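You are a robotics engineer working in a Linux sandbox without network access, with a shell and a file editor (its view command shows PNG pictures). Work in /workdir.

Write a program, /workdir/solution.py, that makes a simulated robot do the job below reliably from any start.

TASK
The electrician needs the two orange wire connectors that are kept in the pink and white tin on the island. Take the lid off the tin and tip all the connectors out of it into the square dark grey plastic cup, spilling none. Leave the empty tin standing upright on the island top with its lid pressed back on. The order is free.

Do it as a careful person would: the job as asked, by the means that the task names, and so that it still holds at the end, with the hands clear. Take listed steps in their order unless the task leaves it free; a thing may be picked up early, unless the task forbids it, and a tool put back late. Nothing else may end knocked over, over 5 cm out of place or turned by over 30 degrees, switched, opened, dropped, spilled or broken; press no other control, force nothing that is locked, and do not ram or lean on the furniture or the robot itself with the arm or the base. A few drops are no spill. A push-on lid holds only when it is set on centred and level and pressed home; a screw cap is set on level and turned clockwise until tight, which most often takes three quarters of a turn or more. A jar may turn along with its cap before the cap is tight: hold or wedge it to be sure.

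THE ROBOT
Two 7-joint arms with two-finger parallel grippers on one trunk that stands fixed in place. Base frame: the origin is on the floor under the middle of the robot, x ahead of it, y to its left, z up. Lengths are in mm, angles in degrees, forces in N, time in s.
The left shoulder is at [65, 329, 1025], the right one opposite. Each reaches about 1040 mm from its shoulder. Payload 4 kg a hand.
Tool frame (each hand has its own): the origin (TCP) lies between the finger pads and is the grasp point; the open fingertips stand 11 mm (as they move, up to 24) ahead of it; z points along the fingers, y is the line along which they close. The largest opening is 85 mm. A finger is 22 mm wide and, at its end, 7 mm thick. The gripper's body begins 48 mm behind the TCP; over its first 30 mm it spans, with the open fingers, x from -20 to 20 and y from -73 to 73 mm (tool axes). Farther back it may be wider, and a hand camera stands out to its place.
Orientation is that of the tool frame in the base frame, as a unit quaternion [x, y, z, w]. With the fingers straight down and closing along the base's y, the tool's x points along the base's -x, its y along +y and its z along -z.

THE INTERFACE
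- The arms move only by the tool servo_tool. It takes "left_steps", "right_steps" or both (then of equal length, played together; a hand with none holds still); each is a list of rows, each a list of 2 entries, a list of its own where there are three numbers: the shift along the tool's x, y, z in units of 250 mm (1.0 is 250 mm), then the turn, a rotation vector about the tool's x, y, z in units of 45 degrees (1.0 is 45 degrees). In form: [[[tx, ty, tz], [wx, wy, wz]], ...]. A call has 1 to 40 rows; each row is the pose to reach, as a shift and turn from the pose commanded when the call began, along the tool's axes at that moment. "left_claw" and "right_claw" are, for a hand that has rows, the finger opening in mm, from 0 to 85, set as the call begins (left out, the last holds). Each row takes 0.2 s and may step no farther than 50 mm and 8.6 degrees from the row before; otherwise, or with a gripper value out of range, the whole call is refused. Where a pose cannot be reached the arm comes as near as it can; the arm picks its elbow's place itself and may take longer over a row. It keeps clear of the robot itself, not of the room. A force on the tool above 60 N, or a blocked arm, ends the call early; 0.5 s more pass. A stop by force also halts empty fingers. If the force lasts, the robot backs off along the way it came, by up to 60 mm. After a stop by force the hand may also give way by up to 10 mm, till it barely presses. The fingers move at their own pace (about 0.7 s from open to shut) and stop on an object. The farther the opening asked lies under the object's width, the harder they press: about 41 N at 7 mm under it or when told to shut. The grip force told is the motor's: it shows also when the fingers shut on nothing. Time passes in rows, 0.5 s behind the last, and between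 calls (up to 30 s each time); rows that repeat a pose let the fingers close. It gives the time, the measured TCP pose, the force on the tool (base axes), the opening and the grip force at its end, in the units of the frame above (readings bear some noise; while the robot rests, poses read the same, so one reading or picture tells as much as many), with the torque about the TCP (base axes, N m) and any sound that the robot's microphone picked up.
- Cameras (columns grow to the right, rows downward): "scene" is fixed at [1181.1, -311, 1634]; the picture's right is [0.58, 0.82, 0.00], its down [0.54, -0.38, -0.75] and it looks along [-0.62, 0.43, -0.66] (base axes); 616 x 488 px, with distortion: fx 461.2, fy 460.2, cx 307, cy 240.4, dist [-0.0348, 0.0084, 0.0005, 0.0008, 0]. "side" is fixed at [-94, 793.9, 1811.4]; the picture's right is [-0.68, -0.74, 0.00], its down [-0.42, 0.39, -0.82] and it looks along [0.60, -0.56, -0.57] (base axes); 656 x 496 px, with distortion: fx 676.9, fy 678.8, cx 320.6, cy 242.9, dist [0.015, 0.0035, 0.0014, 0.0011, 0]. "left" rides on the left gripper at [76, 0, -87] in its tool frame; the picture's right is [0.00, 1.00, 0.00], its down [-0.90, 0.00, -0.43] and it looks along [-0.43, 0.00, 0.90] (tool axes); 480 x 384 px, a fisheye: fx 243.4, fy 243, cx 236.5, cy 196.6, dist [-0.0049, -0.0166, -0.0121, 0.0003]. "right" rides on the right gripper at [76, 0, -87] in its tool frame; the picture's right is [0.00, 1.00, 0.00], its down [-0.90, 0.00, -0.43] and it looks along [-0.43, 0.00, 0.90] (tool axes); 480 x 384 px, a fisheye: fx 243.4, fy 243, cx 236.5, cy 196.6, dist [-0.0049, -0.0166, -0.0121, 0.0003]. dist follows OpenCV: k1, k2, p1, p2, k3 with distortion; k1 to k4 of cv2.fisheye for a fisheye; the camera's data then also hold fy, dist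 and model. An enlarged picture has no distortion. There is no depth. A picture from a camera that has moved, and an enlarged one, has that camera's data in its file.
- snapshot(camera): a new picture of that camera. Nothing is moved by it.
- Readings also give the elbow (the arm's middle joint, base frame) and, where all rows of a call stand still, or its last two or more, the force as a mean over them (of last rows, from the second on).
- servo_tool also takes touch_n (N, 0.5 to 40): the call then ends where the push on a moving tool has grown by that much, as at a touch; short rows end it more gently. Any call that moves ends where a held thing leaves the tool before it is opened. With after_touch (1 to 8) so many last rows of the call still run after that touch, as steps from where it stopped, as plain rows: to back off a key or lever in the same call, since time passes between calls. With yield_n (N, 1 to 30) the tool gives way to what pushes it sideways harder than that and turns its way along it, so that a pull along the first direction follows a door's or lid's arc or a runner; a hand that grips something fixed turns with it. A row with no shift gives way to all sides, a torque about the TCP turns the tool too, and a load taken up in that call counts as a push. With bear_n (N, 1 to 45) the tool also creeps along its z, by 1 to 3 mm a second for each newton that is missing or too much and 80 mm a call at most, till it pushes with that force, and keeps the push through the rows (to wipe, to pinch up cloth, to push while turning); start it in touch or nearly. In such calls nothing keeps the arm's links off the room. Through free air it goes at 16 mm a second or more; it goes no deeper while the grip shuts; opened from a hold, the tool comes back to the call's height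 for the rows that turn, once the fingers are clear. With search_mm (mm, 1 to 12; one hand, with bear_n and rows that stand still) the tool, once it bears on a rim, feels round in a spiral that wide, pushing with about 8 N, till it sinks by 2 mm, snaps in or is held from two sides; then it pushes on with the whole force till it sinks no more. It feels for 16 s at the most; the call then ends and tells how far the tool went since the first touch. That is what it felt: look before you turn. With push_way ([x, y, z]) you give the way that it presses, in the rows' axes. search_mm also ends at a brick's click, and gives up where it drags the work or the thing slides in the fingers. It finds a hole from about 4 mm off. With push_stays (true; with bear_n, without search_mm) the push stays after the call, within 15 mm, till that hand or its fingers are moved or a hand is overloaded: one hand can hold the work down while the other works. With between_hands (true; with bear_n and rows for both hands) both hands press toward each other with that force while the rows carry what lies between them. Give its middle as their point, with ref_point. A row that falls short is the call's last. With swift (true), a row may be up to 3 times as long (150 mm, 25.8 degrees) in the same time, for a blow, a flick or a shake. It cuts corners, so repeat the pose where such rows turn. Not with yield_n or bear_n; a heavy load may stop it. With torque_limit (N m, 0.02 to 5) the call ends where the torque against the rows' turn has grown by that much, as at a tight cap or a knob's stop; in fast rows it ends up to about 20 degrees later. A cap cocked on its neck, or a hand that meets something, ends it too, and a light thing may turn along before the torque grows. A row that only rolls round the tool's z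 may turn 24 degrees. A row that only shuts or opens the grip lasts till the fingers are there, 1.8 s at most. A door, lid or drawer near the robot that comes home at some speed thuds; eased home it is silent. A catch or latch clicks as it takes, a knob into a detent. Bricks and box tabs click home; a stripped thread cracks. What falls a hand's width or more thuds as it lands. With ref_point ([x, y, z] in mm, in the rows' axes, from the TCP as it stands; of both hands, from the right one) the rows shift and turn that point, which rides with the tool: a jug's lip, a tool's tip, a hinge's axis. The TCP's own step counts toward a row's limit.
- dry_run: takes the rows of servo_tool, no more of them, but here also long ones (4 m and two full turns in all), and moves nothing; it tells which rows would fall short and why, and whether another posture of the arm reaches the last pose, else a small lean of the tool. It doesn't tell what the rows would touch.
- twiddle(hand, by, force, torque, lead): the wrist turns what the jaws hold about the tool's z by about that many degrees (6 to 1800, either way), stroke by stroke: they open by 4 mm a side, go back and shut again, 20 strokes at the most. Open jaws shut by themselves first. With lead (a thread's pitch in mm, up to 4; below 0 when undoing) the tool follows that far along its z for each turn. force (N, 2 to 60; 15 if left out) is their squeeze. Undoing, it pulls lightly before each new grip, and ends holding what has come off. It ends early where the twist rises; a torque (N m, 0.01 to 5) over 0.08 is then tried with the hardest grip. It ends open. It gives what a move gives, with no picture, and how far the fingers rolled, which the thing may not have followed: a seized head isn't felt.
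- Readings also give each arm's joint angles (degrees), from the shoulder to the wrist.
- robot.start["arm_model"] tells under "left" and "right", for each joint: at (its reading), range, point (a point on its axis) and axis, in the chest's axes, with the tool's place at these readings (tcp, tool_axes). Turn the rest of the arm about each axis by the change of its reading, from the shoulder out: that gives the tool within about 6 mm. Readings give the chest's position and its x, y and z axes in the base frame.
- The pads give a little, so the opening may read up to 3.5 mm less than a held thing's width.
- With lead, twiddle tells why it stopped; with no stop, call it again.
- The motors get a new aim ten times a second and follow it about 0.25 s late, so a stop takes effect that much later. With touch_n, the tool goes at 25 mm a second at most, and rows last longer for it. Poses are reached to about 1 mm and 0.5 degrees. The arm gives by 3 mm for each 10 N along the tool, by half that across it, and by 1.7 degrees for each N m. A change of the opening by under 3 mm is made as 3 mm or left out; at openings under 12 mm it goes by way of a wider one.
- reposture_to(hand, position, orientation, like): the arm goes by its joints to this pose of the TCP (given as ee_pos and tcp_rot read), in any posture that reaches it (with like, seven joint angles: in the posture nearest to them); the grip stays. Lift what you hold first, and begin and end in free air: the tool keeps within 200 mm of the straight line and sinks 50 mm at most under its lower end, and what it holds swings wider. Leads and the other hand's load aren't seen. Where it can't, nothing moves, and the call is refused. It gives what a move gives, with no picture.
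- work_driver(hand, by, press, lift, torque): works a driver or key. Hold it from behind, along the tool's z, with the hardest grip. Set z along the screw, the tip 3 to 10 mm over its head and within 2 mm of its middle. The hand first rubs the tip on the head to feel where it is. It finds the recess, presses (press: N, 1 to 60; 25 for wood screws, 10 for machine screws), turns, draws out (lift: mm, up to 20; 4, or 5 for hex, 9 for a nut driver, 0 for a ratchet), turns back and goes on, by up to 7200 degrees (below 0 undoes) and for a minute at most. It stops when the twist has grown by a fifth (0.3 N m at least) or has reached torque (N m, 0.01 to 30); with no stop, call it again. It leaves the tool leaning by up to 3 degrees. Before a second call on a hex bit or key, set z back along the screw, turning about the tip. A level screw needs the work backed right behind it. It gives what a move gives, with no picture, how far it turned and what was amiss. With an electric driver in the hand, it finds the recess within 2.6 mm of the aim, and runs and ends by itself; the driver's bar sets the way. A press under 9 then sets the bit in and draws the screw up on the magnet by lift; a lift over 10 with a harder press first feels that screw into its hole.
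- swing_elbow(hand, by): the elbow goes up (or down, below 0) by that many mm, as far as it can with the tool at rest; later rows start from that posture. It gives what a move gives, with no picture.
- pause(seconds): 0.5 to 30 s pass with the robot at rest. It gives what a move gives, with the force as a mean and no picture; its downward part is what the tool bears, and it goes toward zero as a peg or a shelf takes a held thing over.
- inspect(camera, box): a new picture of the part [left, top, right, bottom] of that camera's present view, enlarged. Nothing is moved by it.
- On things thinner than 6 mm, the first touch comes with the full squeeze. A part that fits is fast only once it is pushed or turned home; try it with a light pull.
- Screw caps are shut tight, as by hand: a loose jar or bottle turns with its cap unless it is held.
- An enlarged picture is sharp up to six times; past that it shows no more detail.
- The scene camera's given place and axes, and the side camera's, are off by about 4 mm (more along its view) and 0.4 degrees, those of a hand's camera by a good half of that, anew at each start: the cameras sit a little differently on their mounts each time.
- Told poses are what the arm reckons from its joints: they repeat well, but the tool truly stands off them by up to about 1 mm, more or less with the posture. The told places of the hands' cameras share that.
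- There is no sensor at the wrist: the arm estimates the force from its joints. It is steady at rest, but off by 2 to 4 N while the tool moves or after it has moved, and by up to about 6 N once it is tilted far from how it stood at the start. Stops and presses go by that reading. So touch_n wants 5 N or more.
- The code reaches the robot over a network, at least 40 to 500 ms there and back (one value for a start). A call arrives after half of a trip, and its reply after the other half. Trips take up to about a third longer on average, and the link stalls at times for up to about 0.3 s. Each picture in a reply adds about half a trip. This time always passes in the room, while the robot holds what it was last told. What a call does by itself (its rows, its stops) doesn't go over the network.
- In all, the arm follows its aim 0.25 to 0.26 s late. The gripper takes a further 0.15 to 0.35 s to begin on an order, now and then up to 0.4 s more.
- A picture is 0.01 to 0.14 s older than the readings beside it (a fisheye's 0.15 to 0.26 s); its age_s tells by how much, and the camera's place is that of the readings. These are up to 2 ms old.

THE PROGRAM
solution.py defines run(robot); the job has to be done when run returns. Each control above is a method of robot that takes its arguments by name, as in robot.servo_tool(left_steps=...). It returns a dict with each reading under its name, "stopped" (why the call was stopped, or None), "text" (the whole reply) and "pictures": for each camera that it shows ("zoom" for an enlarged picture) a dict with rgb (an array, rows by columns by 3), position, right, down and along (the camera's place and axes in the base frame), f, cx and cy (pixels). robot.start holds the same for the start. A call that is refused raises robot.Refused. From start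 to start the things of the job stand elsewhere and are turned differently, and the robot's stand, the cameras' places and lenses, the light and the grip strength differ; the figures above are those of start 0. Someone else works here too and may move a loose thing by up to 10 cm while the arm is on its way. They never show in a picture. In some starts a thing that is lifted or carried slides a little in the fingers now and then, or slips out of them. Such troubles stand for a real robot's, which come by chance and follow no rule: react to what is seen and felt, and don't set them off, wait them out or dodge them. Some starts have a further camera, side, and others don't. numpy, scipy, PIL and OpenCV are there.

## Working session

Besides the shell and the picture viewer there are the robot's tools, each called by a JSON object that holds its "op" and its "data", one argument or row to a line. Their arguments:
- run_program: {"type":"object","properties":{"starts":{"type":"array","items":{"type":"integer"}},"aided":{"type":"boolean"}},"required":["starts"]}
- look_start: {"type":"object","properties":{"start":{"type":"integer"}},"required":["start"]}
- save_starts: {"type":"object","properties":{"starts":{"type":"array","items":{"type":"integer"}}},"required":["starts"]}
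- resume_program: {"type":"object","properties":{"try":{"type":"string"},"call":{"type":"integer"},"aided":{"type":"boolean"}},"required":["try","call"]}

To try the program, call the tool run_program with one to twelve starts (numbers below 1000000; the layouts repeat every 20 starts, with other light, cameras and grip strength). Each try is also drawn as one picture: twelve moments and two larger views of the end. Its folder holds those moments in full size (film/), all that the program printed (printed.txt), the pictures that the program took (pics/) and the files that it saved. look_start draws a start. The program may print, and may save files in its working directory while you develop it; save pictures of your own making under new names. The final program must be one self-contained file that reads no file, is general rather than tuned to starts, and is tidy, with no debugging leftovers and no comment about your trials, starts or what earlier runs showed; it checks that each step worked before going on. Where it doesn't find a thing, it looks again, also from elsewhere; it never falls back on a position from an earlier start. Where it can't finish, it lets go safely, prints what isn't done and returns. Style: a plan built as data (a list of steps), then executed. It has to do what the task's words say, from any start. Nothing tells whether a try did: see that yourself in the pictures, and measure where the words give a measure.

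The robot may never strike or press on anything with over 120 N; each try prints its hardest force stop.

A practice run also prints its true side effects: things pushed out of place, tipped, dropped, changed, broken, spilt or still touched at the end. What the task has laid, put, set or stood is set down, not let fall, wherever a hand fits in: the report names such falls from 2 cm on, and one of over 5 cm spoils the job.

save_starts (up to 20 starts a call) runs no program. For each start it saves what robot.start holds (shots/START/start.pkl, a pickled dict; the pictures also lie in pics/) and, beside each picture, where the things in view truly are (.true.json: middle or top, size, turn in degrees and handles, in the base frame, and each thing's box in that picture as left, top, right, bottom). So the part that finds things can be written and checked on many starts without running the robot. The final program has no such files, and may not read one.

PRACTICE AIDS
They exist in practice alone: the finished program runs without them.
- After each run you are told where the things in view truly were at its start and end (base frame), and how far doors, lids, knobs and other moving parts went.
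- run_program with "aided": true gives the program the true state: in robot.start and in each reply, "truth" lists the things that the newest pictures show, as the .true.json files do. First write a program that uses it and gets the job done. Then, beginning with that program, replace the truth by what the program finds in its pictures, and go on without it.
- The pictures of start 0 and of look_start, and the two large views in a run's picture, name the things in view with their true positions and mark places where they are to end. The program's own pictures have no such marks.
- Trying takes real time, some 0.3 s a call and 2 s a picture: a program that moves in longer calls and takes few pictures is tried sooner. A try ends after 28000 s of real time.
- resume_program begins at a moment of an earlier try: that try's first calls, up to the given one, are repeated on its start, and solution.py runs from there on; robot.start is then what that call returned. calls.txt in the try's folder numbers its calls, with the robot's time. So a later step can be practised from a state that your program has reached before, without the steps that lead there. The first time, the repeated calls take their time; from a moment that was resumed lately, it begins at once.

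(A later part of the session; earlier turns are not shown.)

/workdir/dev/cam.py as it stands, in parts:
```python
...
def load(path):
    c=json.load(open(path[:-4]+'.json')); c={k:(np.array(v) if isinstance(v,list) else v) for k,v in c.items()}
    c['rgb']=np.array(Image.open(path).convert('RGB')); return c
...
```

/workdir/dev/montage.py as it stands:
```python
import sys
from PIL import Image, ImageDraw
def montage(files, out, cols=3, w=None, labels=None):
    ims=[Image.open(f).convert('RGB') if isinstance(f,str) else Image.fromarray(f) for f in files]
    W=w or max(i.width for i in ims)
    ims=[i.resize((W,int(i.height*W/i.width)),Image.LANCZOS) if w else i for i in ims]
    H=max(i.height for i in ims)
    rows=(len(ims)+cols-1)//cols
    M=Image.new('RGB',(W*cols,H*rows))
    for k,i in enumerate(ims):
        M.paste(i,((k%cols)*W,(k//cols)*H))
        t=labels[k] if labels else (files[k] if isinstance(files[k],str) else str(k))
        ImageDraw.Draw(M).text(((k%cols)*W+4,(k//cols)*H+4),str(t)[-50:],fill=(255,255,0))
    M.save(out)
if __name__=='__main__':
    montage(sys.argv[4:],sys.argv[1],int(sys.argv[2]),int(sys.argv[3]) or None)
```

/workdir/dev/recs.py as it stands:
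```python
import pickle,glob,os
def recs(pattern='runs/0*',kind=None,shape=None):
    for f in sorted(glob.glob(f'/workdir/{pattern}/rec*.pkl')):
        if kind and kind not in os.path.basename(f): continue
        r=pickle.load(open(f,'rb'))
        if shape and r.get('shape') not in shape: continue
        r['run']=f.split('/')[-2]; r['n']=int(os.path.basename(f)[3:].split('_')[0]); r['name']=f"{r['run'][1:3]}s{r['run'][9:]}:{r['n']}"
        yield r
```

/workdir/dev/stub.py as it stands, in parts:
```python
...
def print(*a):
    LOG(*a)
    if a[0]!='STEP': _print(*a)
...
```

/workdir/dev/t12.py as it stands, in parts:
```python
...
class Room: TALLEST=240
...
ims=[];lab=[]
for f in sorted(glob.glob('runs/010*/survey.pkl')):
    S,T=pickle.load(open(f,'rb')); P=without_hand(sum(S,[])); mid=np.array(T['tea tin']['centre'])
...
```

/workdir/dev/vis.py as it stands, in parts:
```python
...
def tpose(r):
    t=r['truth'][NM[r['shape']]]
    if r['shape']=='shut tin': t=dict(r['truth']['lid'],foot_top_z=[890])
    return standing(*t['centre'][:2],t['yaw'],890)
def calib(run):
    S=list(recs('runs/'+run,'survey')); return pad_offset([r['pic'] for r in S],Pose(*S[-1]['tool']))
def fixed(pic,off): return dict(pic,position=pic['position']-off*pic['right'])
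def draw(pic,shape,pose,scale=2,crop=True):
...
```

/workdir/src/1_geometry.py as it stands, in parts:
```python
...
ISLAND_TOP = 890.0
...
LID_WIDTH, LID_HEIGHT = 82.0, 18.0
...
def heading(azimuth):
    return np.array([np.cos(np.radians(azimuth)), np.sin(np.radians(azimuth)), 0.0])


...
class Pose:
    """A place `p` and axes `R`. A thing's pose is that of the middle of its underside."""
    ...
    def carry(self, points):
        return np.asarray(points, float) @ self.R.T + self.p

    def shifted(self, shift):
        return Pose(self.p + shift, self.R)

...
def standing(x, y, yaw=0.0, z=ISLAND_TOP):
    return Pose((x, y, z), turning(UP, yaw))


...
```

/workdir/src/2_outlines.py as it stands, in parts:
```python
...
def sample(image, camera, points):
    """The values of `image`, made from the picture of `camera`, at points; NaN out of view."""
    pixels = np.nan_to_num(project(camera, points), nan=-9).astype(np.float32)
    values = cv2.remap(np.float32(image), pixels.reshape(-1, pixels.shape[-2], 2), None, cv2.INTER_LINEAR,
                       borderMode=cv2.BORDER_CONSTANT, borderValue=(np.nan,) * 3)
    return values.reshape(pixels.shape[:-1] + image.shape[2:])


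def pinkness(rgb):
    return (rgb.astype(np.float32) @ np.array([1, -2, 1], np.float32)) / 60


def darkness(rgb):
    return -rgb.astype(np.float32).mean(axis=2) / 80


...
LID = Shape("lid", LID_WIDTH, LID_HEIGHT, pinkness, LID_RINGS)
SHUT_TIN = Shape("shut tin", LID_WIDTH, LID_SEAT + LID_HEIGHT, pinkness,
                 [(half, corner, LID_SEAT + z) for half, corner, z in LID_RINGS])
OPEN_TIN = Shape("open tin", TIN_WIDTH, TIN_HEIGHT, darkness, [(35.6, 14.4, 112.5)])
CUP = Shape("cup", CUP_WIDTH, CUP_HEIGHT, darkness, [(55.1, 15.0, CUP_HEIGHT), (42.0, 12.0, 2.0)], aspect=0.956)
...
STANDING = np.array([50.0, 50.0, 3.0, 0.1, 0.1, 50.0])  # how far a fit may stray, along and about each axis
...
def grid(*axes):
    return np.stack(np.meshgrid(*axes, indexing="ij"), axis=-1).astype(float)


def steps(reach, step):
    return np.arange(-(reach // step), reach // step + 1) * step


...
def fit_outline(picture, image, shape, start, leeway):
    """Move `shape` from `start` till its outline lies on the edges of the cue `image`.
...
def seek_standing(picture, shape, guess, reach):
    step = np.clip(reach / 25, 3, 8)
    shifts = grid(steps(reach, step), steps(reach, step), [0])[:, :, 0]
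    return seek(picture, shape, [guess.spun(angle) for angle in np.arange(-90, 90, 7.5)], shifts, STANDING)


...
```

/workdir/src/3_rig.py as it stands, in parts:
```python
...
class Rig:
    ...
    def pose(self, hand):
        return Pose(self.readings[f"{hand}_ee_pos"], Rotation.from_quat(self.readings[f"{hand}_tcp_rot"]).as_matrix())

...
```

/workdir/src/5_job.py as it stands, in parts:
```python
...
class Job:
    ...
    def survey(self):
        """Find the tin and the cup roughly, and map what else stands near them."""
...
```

View /workdir/dev/m1.png

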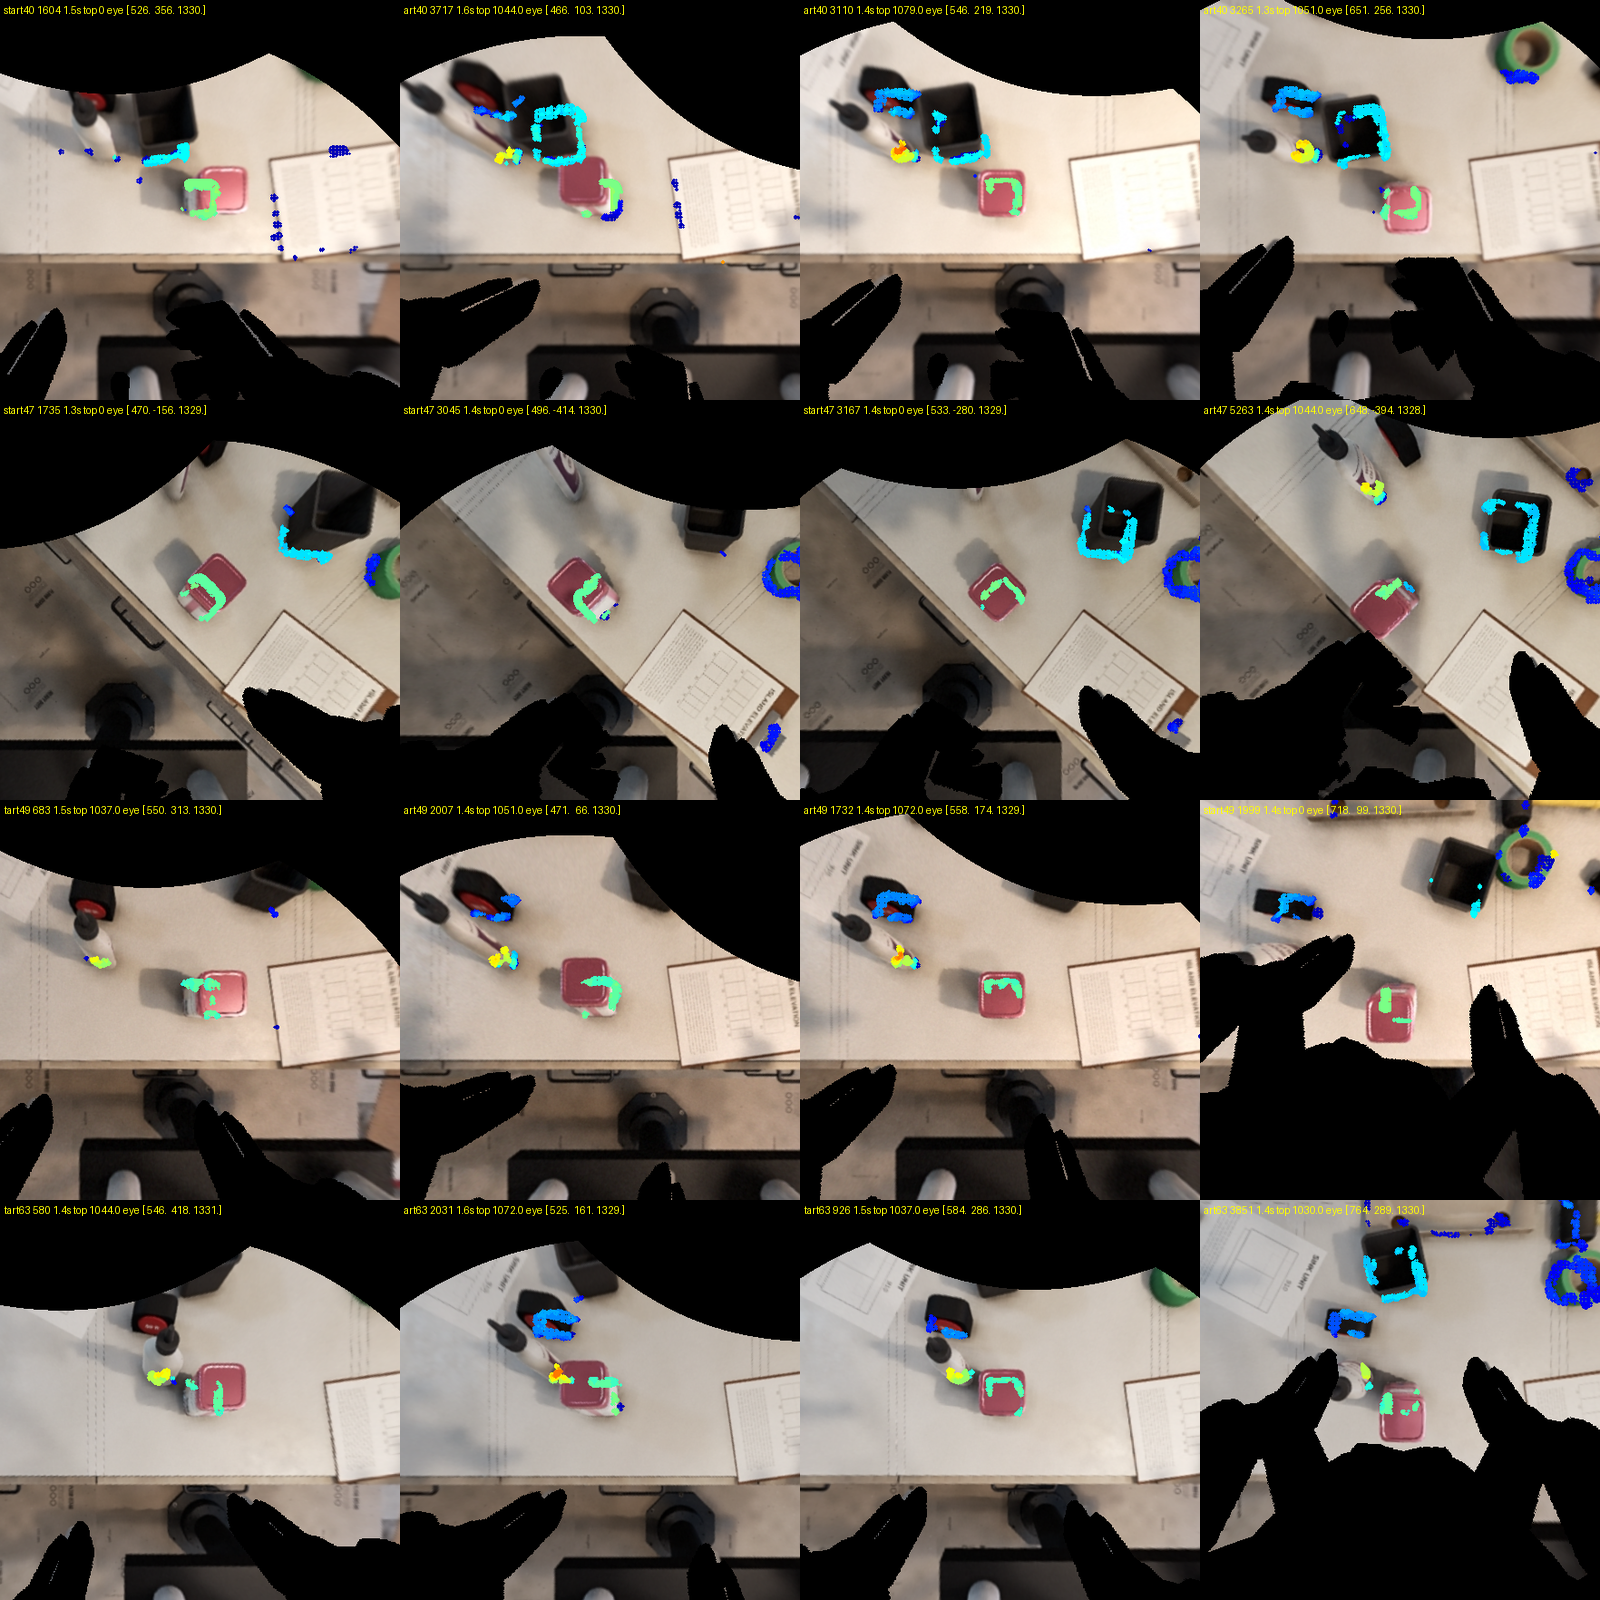

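```bash
cd /workdir && cat > dev/t13.py <<'E'
from vis import *
import warnings; warnings.simplefilter('ignore')
ims=[];lab=[]
for run in sorted(glob.glob('runs/00[89]*')):
    run=run[5:]
    R=list(recs('runs/'+run))
    print(run,[(r['n'],r['kind'][:3],r.get('shape','')) for r in R if r['kind']!='survey'] if run.endswith('21') else '')
    out=[]
    for r in R:
        if r['kind']=='locate' and r['shape'] in('shut tin','open tin') and r['pic']['position'][2]>1190 and r['opening']>84:
            g=tpose(r); q=[seek_standing(r['pic'],s,g,130).quality for s in(SHUT_TIN,OPEN_TIN,LID,CUP)]
            out.append(f"{r['shape'][:1]}{np.round(np.array(q)*100).astype(int)}")
            if r['shape']=='open tin' and np.hypot(*(r['pic']['position'][:2]-g.p[:2]))<60:
                ims.append(draw(r['pic'],OPEN_TIN,g)); lab.append(r['name'])
    print(' '.join(out))
montage(ims,'dev/m1.png',6,250,lab)
E
python dev/t13.py
```

```text
008_start21 [(7, 'loc', 'cup'), (8, 'loc', 'shut tin'), (9, 'loc', 'shut tin'), (10, 'loc', 'shut tin'), (11, 'loc', 'shut tin'), (12, 'loc', 'shut tin'), (13, 'inh', 'lid'), (14, 'loc', 'cup'), (15, 'loc', 'open tin'), (16, 'loc', 'open tin'), (17, 'loc', 'open tin'), (18, 'inh', 'open tin'), (19, 'inh', 'open tin'), (20, 'wat', ''), (21, 'inh', 'open tin'), (22, 'wat', ''), (23, 'inh', 'open tin'), (24, 'inh', 'open tin'), (25, 'loc', 'cup'), (26, 'con', ''), (27, 'loc', 'open tin'), (28, 'loc', 'lid'), (29, 'loc', 'lid'), (30, 'inh', 'lid'), (31, 'inh', 'lid'), (32, 'loc', 'open tin'), (33, 'inh', 'lid'), (34, 'loc', 'shut tin'), (35, 'loc', 'cup'), (36, 'loc', 'shut tin'), (37, 'loc', 'shut tin'), (38, 'loc', 'cup'), (39, 'loc', 'shut tin'), (40, 'loc', 'shut tin'), (41, 'loc', 'cup'), (42, 'loc', 'shut tin'), (43, 'loc', 'shut tin'), (44, 'loc',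 'cup'), (45, 'loc', 'shut tin'), (46, 'loc', 'shut tin')]
s[98 53 37 27] o[ 28 100  82  35] o[ 30 100  78  33] s[98 53 38 33] s[100  53  38  30] s[97 52 37 32] s[97 55 37 33] s[97 55 37 32] s[97 57 37 33] s[98 55 37 32] s[97 55 37 32]
008_start27 
s[98 78 40 30] o[ 30 100 100  35] o[ 30 100 100  32] s[97 72 42 33] s[95 73 40 33] s[97 73 42 33] s[98 73 38 37] s[97 70 37 33] s[98 72 40 33] s[98 80 40 33] s[97 85 40 33]
009_start20 
s[97 57 40 65] o[ 33 100  95  45] o[ 33 100  95  48]
009_start25 
s[98 67 40 28] o[ 25 100  80  37] o[ 25 100  82  35]
009_start33 
s[92 58 40 28] o[ 28 100  68  35] o[ 27 100  85  32]
009_start36 
s[97 45 40 32] o[ 27 100  82  32] o[ 27 100  87  32]
009_start38 
s[97 55 38 27] o[ 28 100 100  33] o[ 30 100 100  32]
009_start43 
s[95 67 37 33] o[ 27 100  80  40] o[ 27 100  78  35]
```

View /workdir/dev/m1.png

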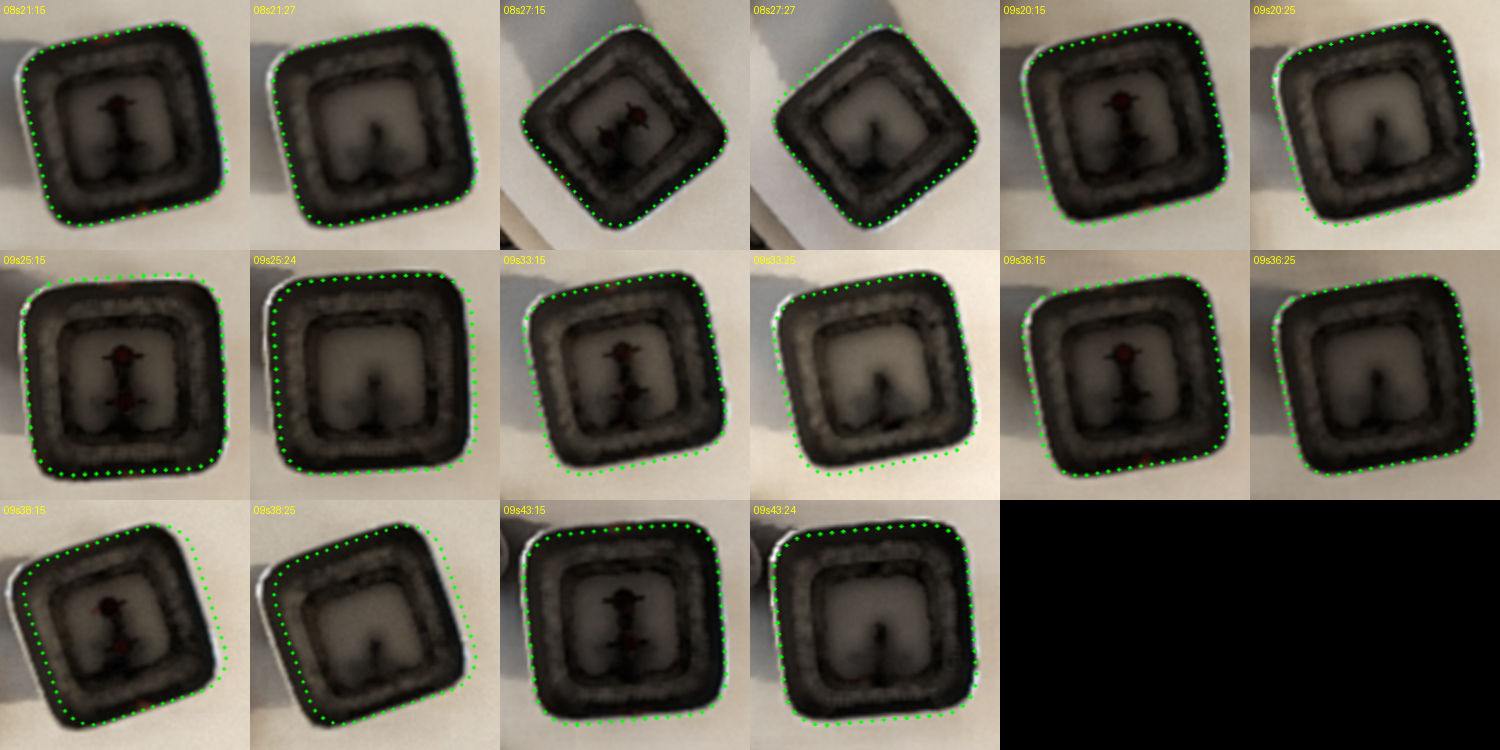

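```bash
cd /workdir && cat > dev/t14.py <<'E'
from vis import *
import warnings; warnings.simplefilter('ignore')
ims=[];lab=[]
def orange(rgb):
    r,g,b=np.moveaxis(rgb.astype(np.float32),-1,0)
    return (r>1.45*g+8)&(g>b*1.15)&(r-b>35)
for run in sorted(glob.glob('runs/00[89]*')):
    run=run[5:]; off=calib(run)
    for r in recs('runs/'+run,'inhand',['open tin']):
        tool=Pose(*r['tool']); tin=tool@Pose(*r['grip']); tilt=np.degrees(np.arccos(tin.R[2,2]))
        pic=fixed(r['pic'],off)
        c=r['truth']['parts cup']; cup=standing(*c['centre'][:2],c['yaw'])
        s=fit_outline(pic,darkness(pic['rgb']),CUP,cup,STANDING)
        if tilt<30:
            print(r['name'],'upright z',tin.p[2].round(),'cup q',round(s.quality,2),(s.pose.p-cup.p).round(1)); continue
        q=[round(fit_outline(pic,darkness(pic['rgb']),CUP,cup.shifted(d*heading(a)),STANDING).quality,2) for d in(25,60) for a in(0,90,180,270)]
        s2=seek_standing(pic,CUP,cup,130)
        print(r['name'],'tilt',round(tilt),'cup q',round(s.quality,2),(s.pose.p-cup.p).round(1),'off',q,'seek',round(s2.quality,2),(s2.pose.p-cup.p).round(1))
        im=pic['rgb'].copy(); im[orange(im)]=(0,255,255)
        ims.append(draw(dict(pic,rgb=im),CUP,cup,1,False)); lab.append(r['name'])
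montage(ims,'dev/m1.png',4,400,lab)
E
python dev/t14.py
```

```text
08s21:18 upright z 890.0 cup q 0.4 [-5.5  2.   1.3]
08s21:19 upright z 1020.0 cup q 0.08 [-13.5  -2.4   0. ]
08s21:21 tilt 60 cup q 0.68 [-1.7 -0.1  0.5] off [0.03, 0.13, 0.1, 0.12, 0.07, 0.08, 0.08, 0.07] seek 0.7 [-3.7 -4.8 -7.7]
08s21:23 tilt 140 cup q 0.45 [-2.1  1.2 -0.6] off [0.05, 0.02, 0.18, 0.02, 0.08, 0.0, 0.0, 0.02] seek 0.47 [ 6.1  4.9 -2.6]
08s21:24 upright z 1020.0 cup q 0.03 [-10.4  -9.   -0. ]
08s27:18 upright z 890.0 cup q 0.0 [0. 0. 0.]
08s27:19 upright z 1020.0 cup q 0.33 [-6.1 15.4 -3.5]
08s27:21 tilt 60 cup q 0.75 [-0.7  2.5 -0.7] off [0.25, 0.32, 0.25, 0.28, 0.13, 0.12, 0.27, 0.15] seek 0.75 [-0.7  2.5 -0.7]
08s27:23 tilt 139 cup q 0.5 [-1.4  1.6  0.8] off [0.27, 0.17, 0.23, 0.2, 0.22, 0.12, 0.0, 0.1] seek 0.57 [ 7.8  0.8 -1. ]
08s27:24 upright z 1020.0 cup q 0.1 [-8.   9.3 -0.2]
09s20:18 upright z 890.0 cup q 0.5 [14.2  2.  -1.7]
09s20:19 upright z 1021.0 cup q 0.38 [3.6 8.9 1.1]
09s20:20 tilt 60 cup q 0.58 [-0.8  1.   0.8] off [0.25, 0.22, 0.27, 0.18, 0.05, 0.13, 0.12, 0.12] seek 0.65 [-5.   2.1 -7.1]
09s20:21 tilt 60 cup q 0.6 [-0.9  0.1 -1.3] off [0.23, 0.22, 0.28, 0.2, 0.1, 0.07, 0.17, 0.15] seek 0.63 [-5.   1.2 -9.1]
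09s20:22 upright z 1021.0 cup q 0.35 [-3.7 11.7 -0.9]Traceback (most recent call last):
  File "/workdir/dev/t14.py", line 18, in <module>
    print(r['name'],'tilt',round(tilt),'cup q',round(s.quality,2),(s.pose.p-cup.p).round(1),'off',q,'seek',round(s2.quality,2),(s2.pose.p-cup.p).round(1))
                           ~~~~~^^^^^^
ValueError: cannot convert float NaN to integer
```

View /workdir/dev/m1.png

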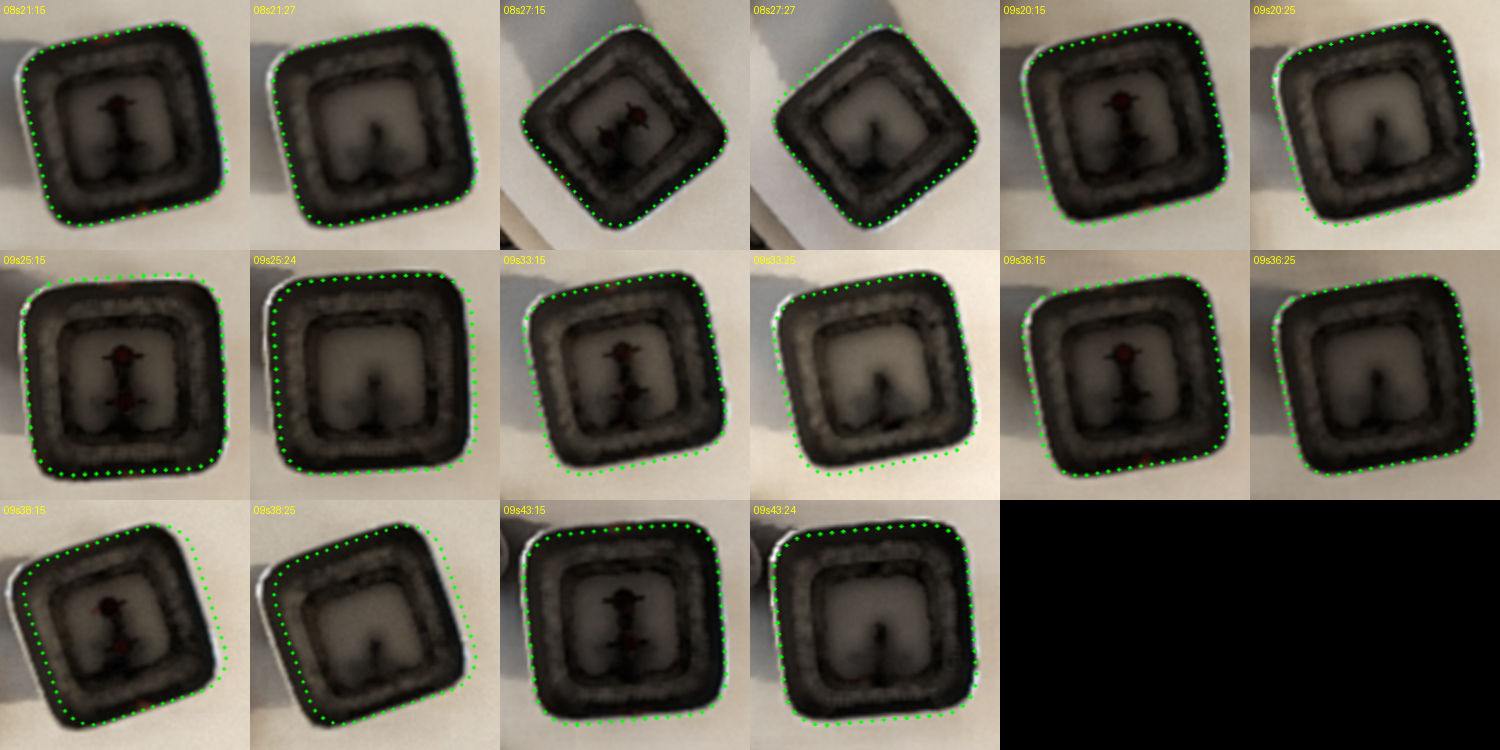

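```bash
cd /workdir && sed -i 's/np.arccos(tin.R\[2,2\])/np.arccos(min(1,tin.R[2,2]))/; s/print(r\[.name.\],.upright z.*continue/continue/' dev/t14.py && python dev/t14.py
```

```text
08s21:21 tilt 60 cup q 0.68 [-1.7 -0.1  0.5] off [0.03, 0.13, 0.1, 0.12, 0.07, 0.08, 0.08, 0.07] seek 0.7 [-3.7 -4.8 -7.7]
08s21:23 tilt 140 cup q 0.45 [-2.1  1.2 -0.6] off [0.05, 0.02, 0.18, 0.02, 0.08, 0.0, 0.0, 0.02] seek 0.47 [ 6.1  4.9 -2.6]
08s27:21 tilt 60 cup q 0.75 [-0.7  2.5 -0.7] off [0.25, 0.32, 0.25, 0.28, 0.13, 0.12, 0.27, 0.15] seek 0.75 [-0.7  2.5 -0.7]
08s27:23 tilt 139 cup q 0.5 [-1.4  1.6  0.8] off [0.27, 0.17, 0.23, 0.2, 0.22, 0.12, 0.0, 0.1] seek 0.57 [ 7.8  0.8 -1. ]
09s20:20 tilt 60 cup q 0.58 [-0.8  1.   0.8] off [0.25, 0.22, 0.27, 0.18, 0.05, 0.13, 0.12, 0.12] seek 0.65 [-5.   2.1 -7.1]
09s20:21 tilt 60 cup q 0.6 [-0.9  0.1 -1.3] off [0.23, 0.22, 0.28, 0.2, 0.1, 0.07, 0.17, 0.15] seek 0.63 [-5.   1.2 -9.1]
09s25:20 tilt 60 cup q 0.8 [1.2 0.3 2.4] off [0.2, 0.1, 0.08, 0.07, 0.02, 0.05, 0.08, 0.03] seek 0.8 [1.2 0.3 2.4]
09s25:21 tilt 60 cup q 0.82 [ 1.2  0.5 -0.4] off [0.22, 0.17, 0.08, 0.03, 0.08, 0.02, 0.07, 0.05] seek 0.82 [ 1.2  0.5 -0.4]
09s33:20 tilt 60 cup q 0.75 [ 1.  -1.3 -0.5] off [0.17, 0.12, 0.17, 0.1, 0.07, 0.08, 0.08, 0.03] seek 0.75 [ 1.  -1.3 -0.5]
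09s33:21 tilt 60 cup q 0.77 [ 0.4 -3.9 -0.1] off [0.15, 0.15, 0.18, 0.17, 0.08, 0.15, 0.08, 0.05] seek 0.77 [ 0.4 -3.9 -0.1]
09s36:20 tilt 60 cup q 0.7 [ 1.4 -1.1 -1.5] off [0.18, 0.35, 0.18, 0.38, 0.05, 0.07, 0.12, 0.1] seek 0.75 [ 2.1  4.  -9.6]
09s36:21 tilt 60 cup q 0.72 [ 0.7  0.1 -0.6] off [0.17, 0.33, 0.18, 0.37, 0.02, 0.08, 0.13, 0.07] seek 0.75 [ 1.3  5.3 -8.7]
09s38:20 tilt 60 cup q 0.75 [-2.7  2.7  2.7] off [0.1, 0.28, 0.27, 0.27, 0.03, 0.12, 0.05, 0.02] seek 0.75 [-2.7  2.7  2.7]
09s38:21 tilt 60 cup q 0.75 [-3.   1.6  2.5] off [0.28, 0.15, 0.25, 0.27, 0.08, 0.12, 0.03, 0.05] seek 0.75 [-3.   1.6  2.5]
09s43:20 tilt 60 cup q 0.65 [-0.7  1.6 -1. ] off [0.2, 0.33, 0.22, 0.28, 0.05, 0.08, 0.05, 0.13] seek 0.65 [-0.7  1.6 -1. ]
09s43:21 tilt 61 cup q 0.67 [-0.6  0.8 -0.5] off [0.2, 0.32, 0.18, 0.3, 0.07, 0.12, 0.07, 0.1] seek 0.67 [-0.6  0.8 -0.5]
```

View /workdir/dev/m1.png

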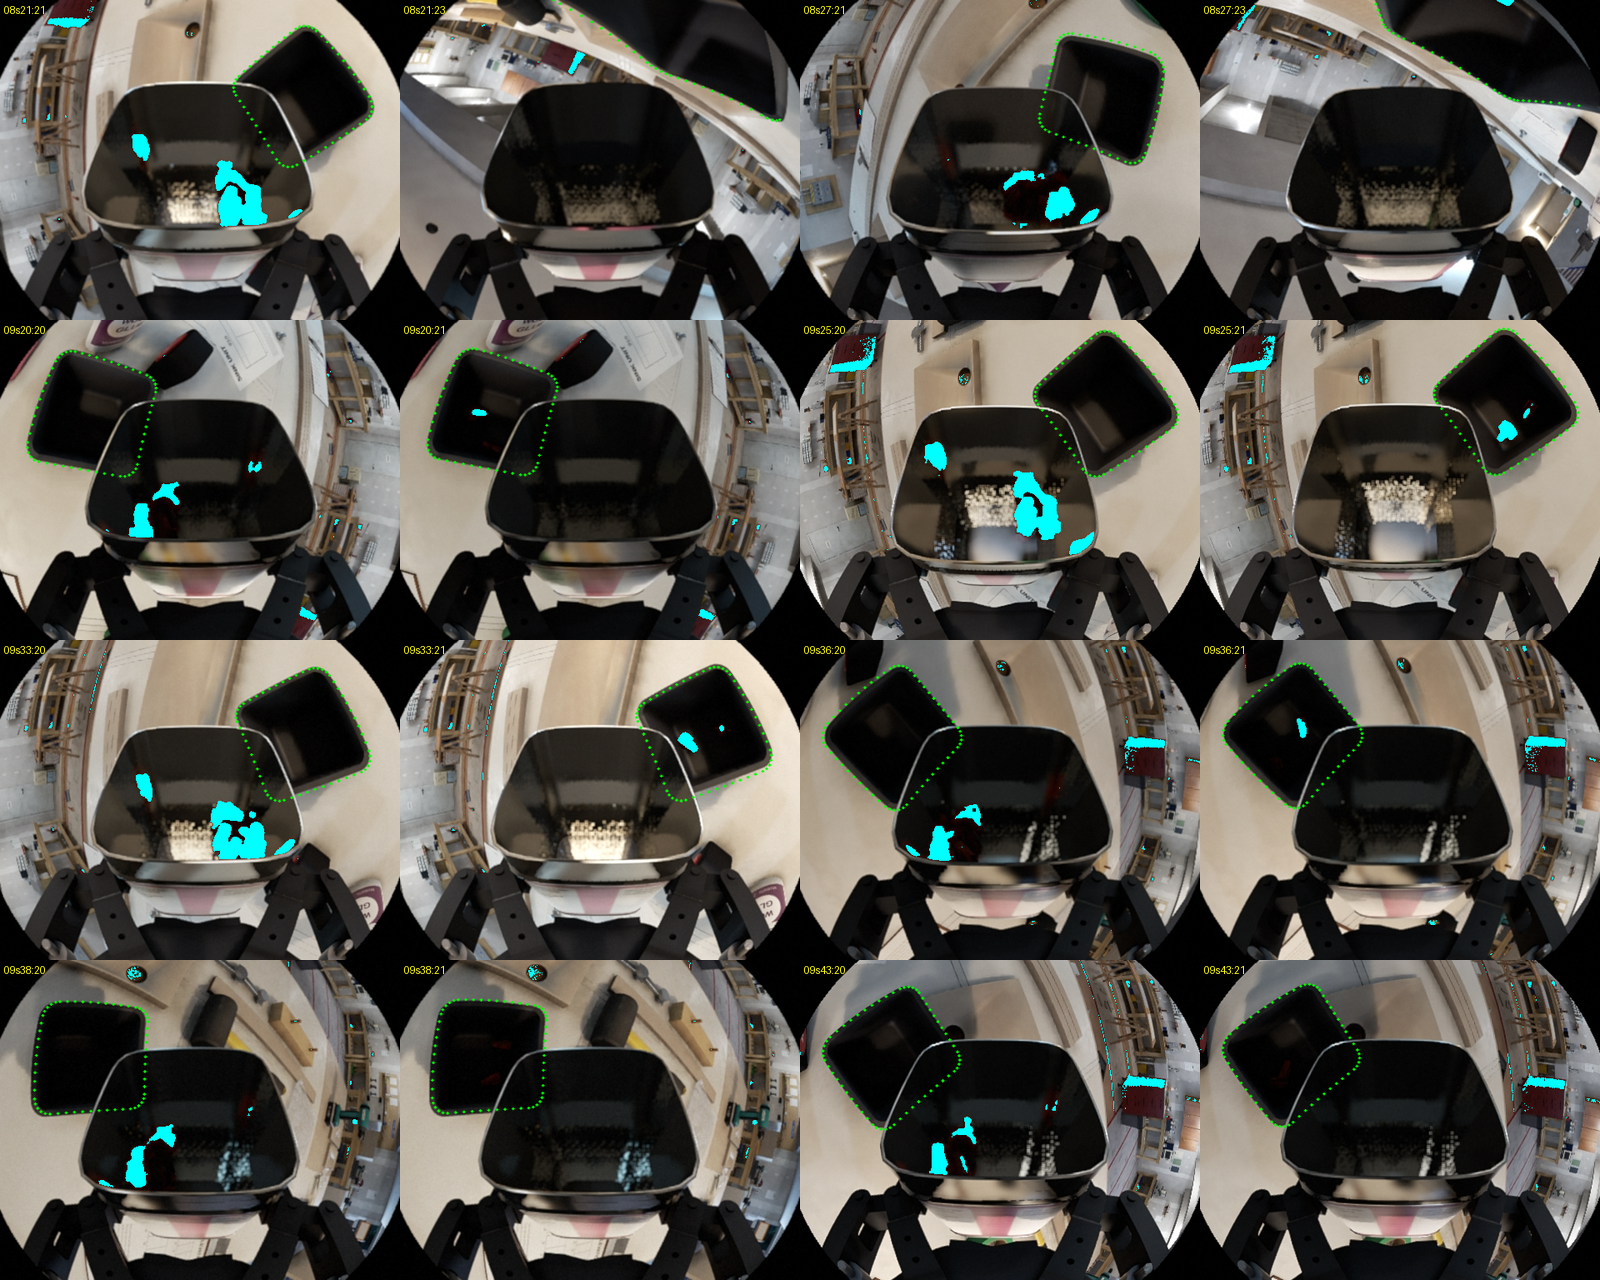

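```bash
cd /workdir && cat > src/2_scene.py <<'E'
# ---------------------------------------------------------------------------- the island as a whole

def pink_places(pictures):
    """Where the shut tin may stand, the likeliest first: lid-sized pink patches at the lid's height."""
    cell = 6.0
    places = grid(np.arange(200, 1150, cell), np.arange(-900, 900, cell), [ISLAND_TOP + SHUT_TIN.height])[:, :, 0]
    score = np.zeros(places.shape[:2])
    for picture in pictures:
        red, green, _ = np.moveaxis(picture["rgb"].astype(np.float32), -1, 0)
        pink = np.clip(3 * pinkness(picture["rgb"]) - 0.7, 0, 1) * (green > 0.3 * red)
        patch = np.nan_to_num(sample(pink.astype(np.float32), picture, places))
        score += np.maximum(0, ndimage.uniform_filter(patch, 11) - 0.7 * ndimage.uniform_filter(patch, 27))
    peaks = np.argwhere((score == ndimage.maximum_filter(score, 21)) & (score > 0.2))
    return [standing(*places[i, j, :2]) for i, j in peaks[np.argsort(-score[tuple(peaks.T)])[:3]]]


def island_grid(middle, reach, cell):
    return grid(middle[0] + steps(reach, cell), middle[1] + steps(reach, cell), [ISLAND_TOP])[:, :, 0]


def without_hand(pictures):
    """The pictures' colours, NaN where they show the hand itself, which is dark in them all."""
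    dark = np.max([picture["rgb"].mean(axis=2) for picture in pictures], axis=0) < 60
    hand = ndimage.binary_dilation(ndimage.binary_fill_holes(dark), iterations=5)
    return [dict(picture, rgb=np.where(hand[..., None], np.float32("nan"), picture["rgb"])) for picture in pictures]


def raised_points(pictures):
    """Points on the edges of what stands on the island, from pictures taken close together.

    Each bit of the first picture gets the height at which the other pictures agree with it best.
    """
    eye = pictures[0]["position"]
    ground = island_grid(eye, 560, 2.8)

    def detail(picture, height):
        level = ground + (eye - ground) * height / (eye[2] - ISLAND_TOP)
        view = np.sqrt(sample(picture["rgb"], picture, level))
        return view - cv2.GaussianBlur(view, (7, 7), 2.5)

    def summed(values):
        return cv2.sepFilter2D(np.abs(values).sum(axis=2), -1, np.ones(5) / 5, np.ones(5) / 5)

    first = detail(pictures[0], 0)
    heights = np.r_[-300, -150, -80, -40, -20, np.arange(-7, Room.TALLEST, 7.0)]
    mismatch = np.array([np.max([summed(first - detail(other, height)) for other in pictures[1:]], axis=0)
                         for height in heights])
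    mismatch = np.nan_to_num(mismatch / (summed(first) + 0.15), nan=9)
    best, least = heights[mismatch.argmin(axis=0)], mismatch.min(axis=0)
    rival = np.where(np.abs(heights[:, None, None] - best) > 30, mismatch, 9).min(axis=0)
    in_all_views = mismatch[heights == 0][0] < 9
    found = (best > 12) & (summed(first) > 0.5) & (least < 0.55) & (rival > 1.5 * least) & in_all_views
    points = (ground + (eye - ground) * best[..., None] / (eye[2] - ISLAND_TOP))[found]
    return points[cKDTree(points).query_ball_point(points, 10.0, return_length=True) >= 20]


def bare_places(pictures, middle):
    """Places with room for the lid: well inside the even, light surface that surrounds `middle`."""
    cell = 4.0
    ground = island_grid(middle, 440, cell)
    near = np.linalg.norm(ground[..., :2] - middle[:2], axis=2) < 170
    clearance = np.zeros(ground.shape[:2])
    for picture in pictures:
        view = np.log(cv2.GaussianBlur(sample(picture["rgb"], picture, ground), (7, 7), 1.2) + 8)
        slope = np.hypot(*np.gradient(view, axis=(0, 1))).max(axis=2)
        even = np.nan_to_num(slope, nan=1) < 0.035
        if np.sum(even & near) > 500:
            shade = view - np.median(view[even & near], axis=0)
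            patches, _ = ndimage.label(even & (shade.min(axis=2) > -0.35) & (np.ptp(shade, axis=2) < 0.25))
            surface = patches == np.bincount(patches[near], minlength=2)[1:].argmax() + 1
            clearance = np.maximum(clearance, cell * ndimage.distance_transform_edt(np.pad(surface, 1))[1:-1, 1:-1])
    return ground[::6, ::6][clearance[::6, ::6] > 0.75 * LID_WIDTH]


def orange_share(picture, shape, pose):
    """The share of the mouth of an open thing through which something orange is seen."""
    across = steps(0.4 * shape.width, 1.0)
    mouth = pose.carry(grid(across, across, [shape.height])[:, :, 0])
    red, green, blue = np.moveaxis(np.nan_to_num(sample(picture["rgb"], picture, mouth)), -1, 0)
    return float(np.mean((red > 1.5 * green + 8) & (green > blue - 3)))


E
cat > dev/t15.py <<'E'
from vis import *
import warnings; warnings.simplefilter('ignore')
ims=[];lab=[]
def show(P,mid,name):
    t=time.time(); B=bare_places(P,mid); t=time.time()-t
    im=np.nan_to_num(np.nanmedian([sample(p['rgb'],p,island_grid(mid,440,2)) for p in P],axis=0)).astype(np.uint8)
    for p in B: cv2.circle(im,(int((p[1]-mid[1]+440)/2),int((p[0]-mid[0]+440)/2)),2,(0,200,0),-1)
    ims.append(im[::-1,::-1].copy()); lab.append(f"{name} {len(B)} {t:.1f}s")
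for f in sorted(glob.glob('runs/010*/survey.pkl')):
    S,T=pickle.load(open(f,'rb')); show(without_hand(sum(S,[])),np.array(T['tea tin']['centre']),f[9:16])
for run in sorted(glob.glob('runs/00[89]*')):
    S=list(recs(run,'survey')); show(without_hand([r['pic'] for r in S]),np.array(S[-1]['truth']['tea tin']['centre']),run[9:])
    o=[]
    for r in recs(run,'inhand',['open tin']):
        tin=Pose(*r['tool'])@Pose(*r['grip']); o.append((round(tin.R[2,2],1),round(100*orange_share(r['pic'],OPEN_TIN,tin),2)))
    for r in list(recs(run,'locate',['cup']))[:2]+list(recs(run,'conn')):
        c=r['truth']['parts cup']; cup=standing(*c['centre'][:2],c['yaw'])
        o.append((r['kind'],round(100*orange_share(r['pic'],CUP,cup),2),r['zoom'] and round(100*orange_share(r['zoom'],CUP,cup),2)))
    print(run,str(o).replace('np.float64',''))
montage(ims,'dev/m1.png',4,400,lab)
E
python dev/t15.py
```

```text
runs/008_start21 [((1.0), 10.37), ((1.0), 13.13), ((0.5), 6.09), ((-0.8), 0.0), ((1.0), 7.18), ('locate', 0.0, 0.0), ('locate', 0.0, 0.0), ('conn', 5.15, 4.41)]
runs/008_start27 [((1.0), 7.93), ((1.0), 14.85), ((0.5), 4.51), ((-0.8), 0.0), ((1.0), 6.81), ('locate', 0.0, 0.0), ('locate', 0.0, 0.0), ('conn', 5.54, 4.34)]
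runs/009_start20 [((1.0), 10.66), ((1.0), 13.19), ((0.5), 4.74), ((0.5), 0.0), ((1.0), 6.84), ('locate', 0.0, None), ('locate', 0.0, None), ('conn', 4.53, 4.23)]
runs/009_start25 [((1.0), 14.31), ((1.0), 15.97), ((0.5), 9.91), ((0.5), 0.0), ((1.0), 7.93), ('locate', 0.0, None), ('locate', 0.0, None)]
runs/009_start33 [((1.0), 11.69), ((1.0), 17.7), ((0.5), 6.81), ((0.5), 0.0), ((1.0), 10.97), ('locate', 0.0, None), ('locate', 0.0, None), ('conn', 4.22, 3.52)]
runs/009_start36 [((1.0), 9.34), ((1.0), 11.98), ((0.5), 5.0), ((0.5), 0.0), ((1.0), 7.27), ('locate', 0.0, None), ('locate', 0.0, None), ('conn', 3.24, 3.19)]
runs/009_start38 [((1.0), 9.97), ((1.0), 13.62), ((0.5), 4.91), ((0.5), 0.0), ((1.0), 10.8), ('locate', 0.0, None), ('locate', 0.0, None), ('conn', 5.01, 4.07)]
runs/009_start43 [((1.0), 11.06), ((1.0), 11.52), ((0.5), 4.97), ((0.5), 0.0), ((1.0), 5.26), ('locate', 0.0, None), ('locate', 0.0, None)]
```

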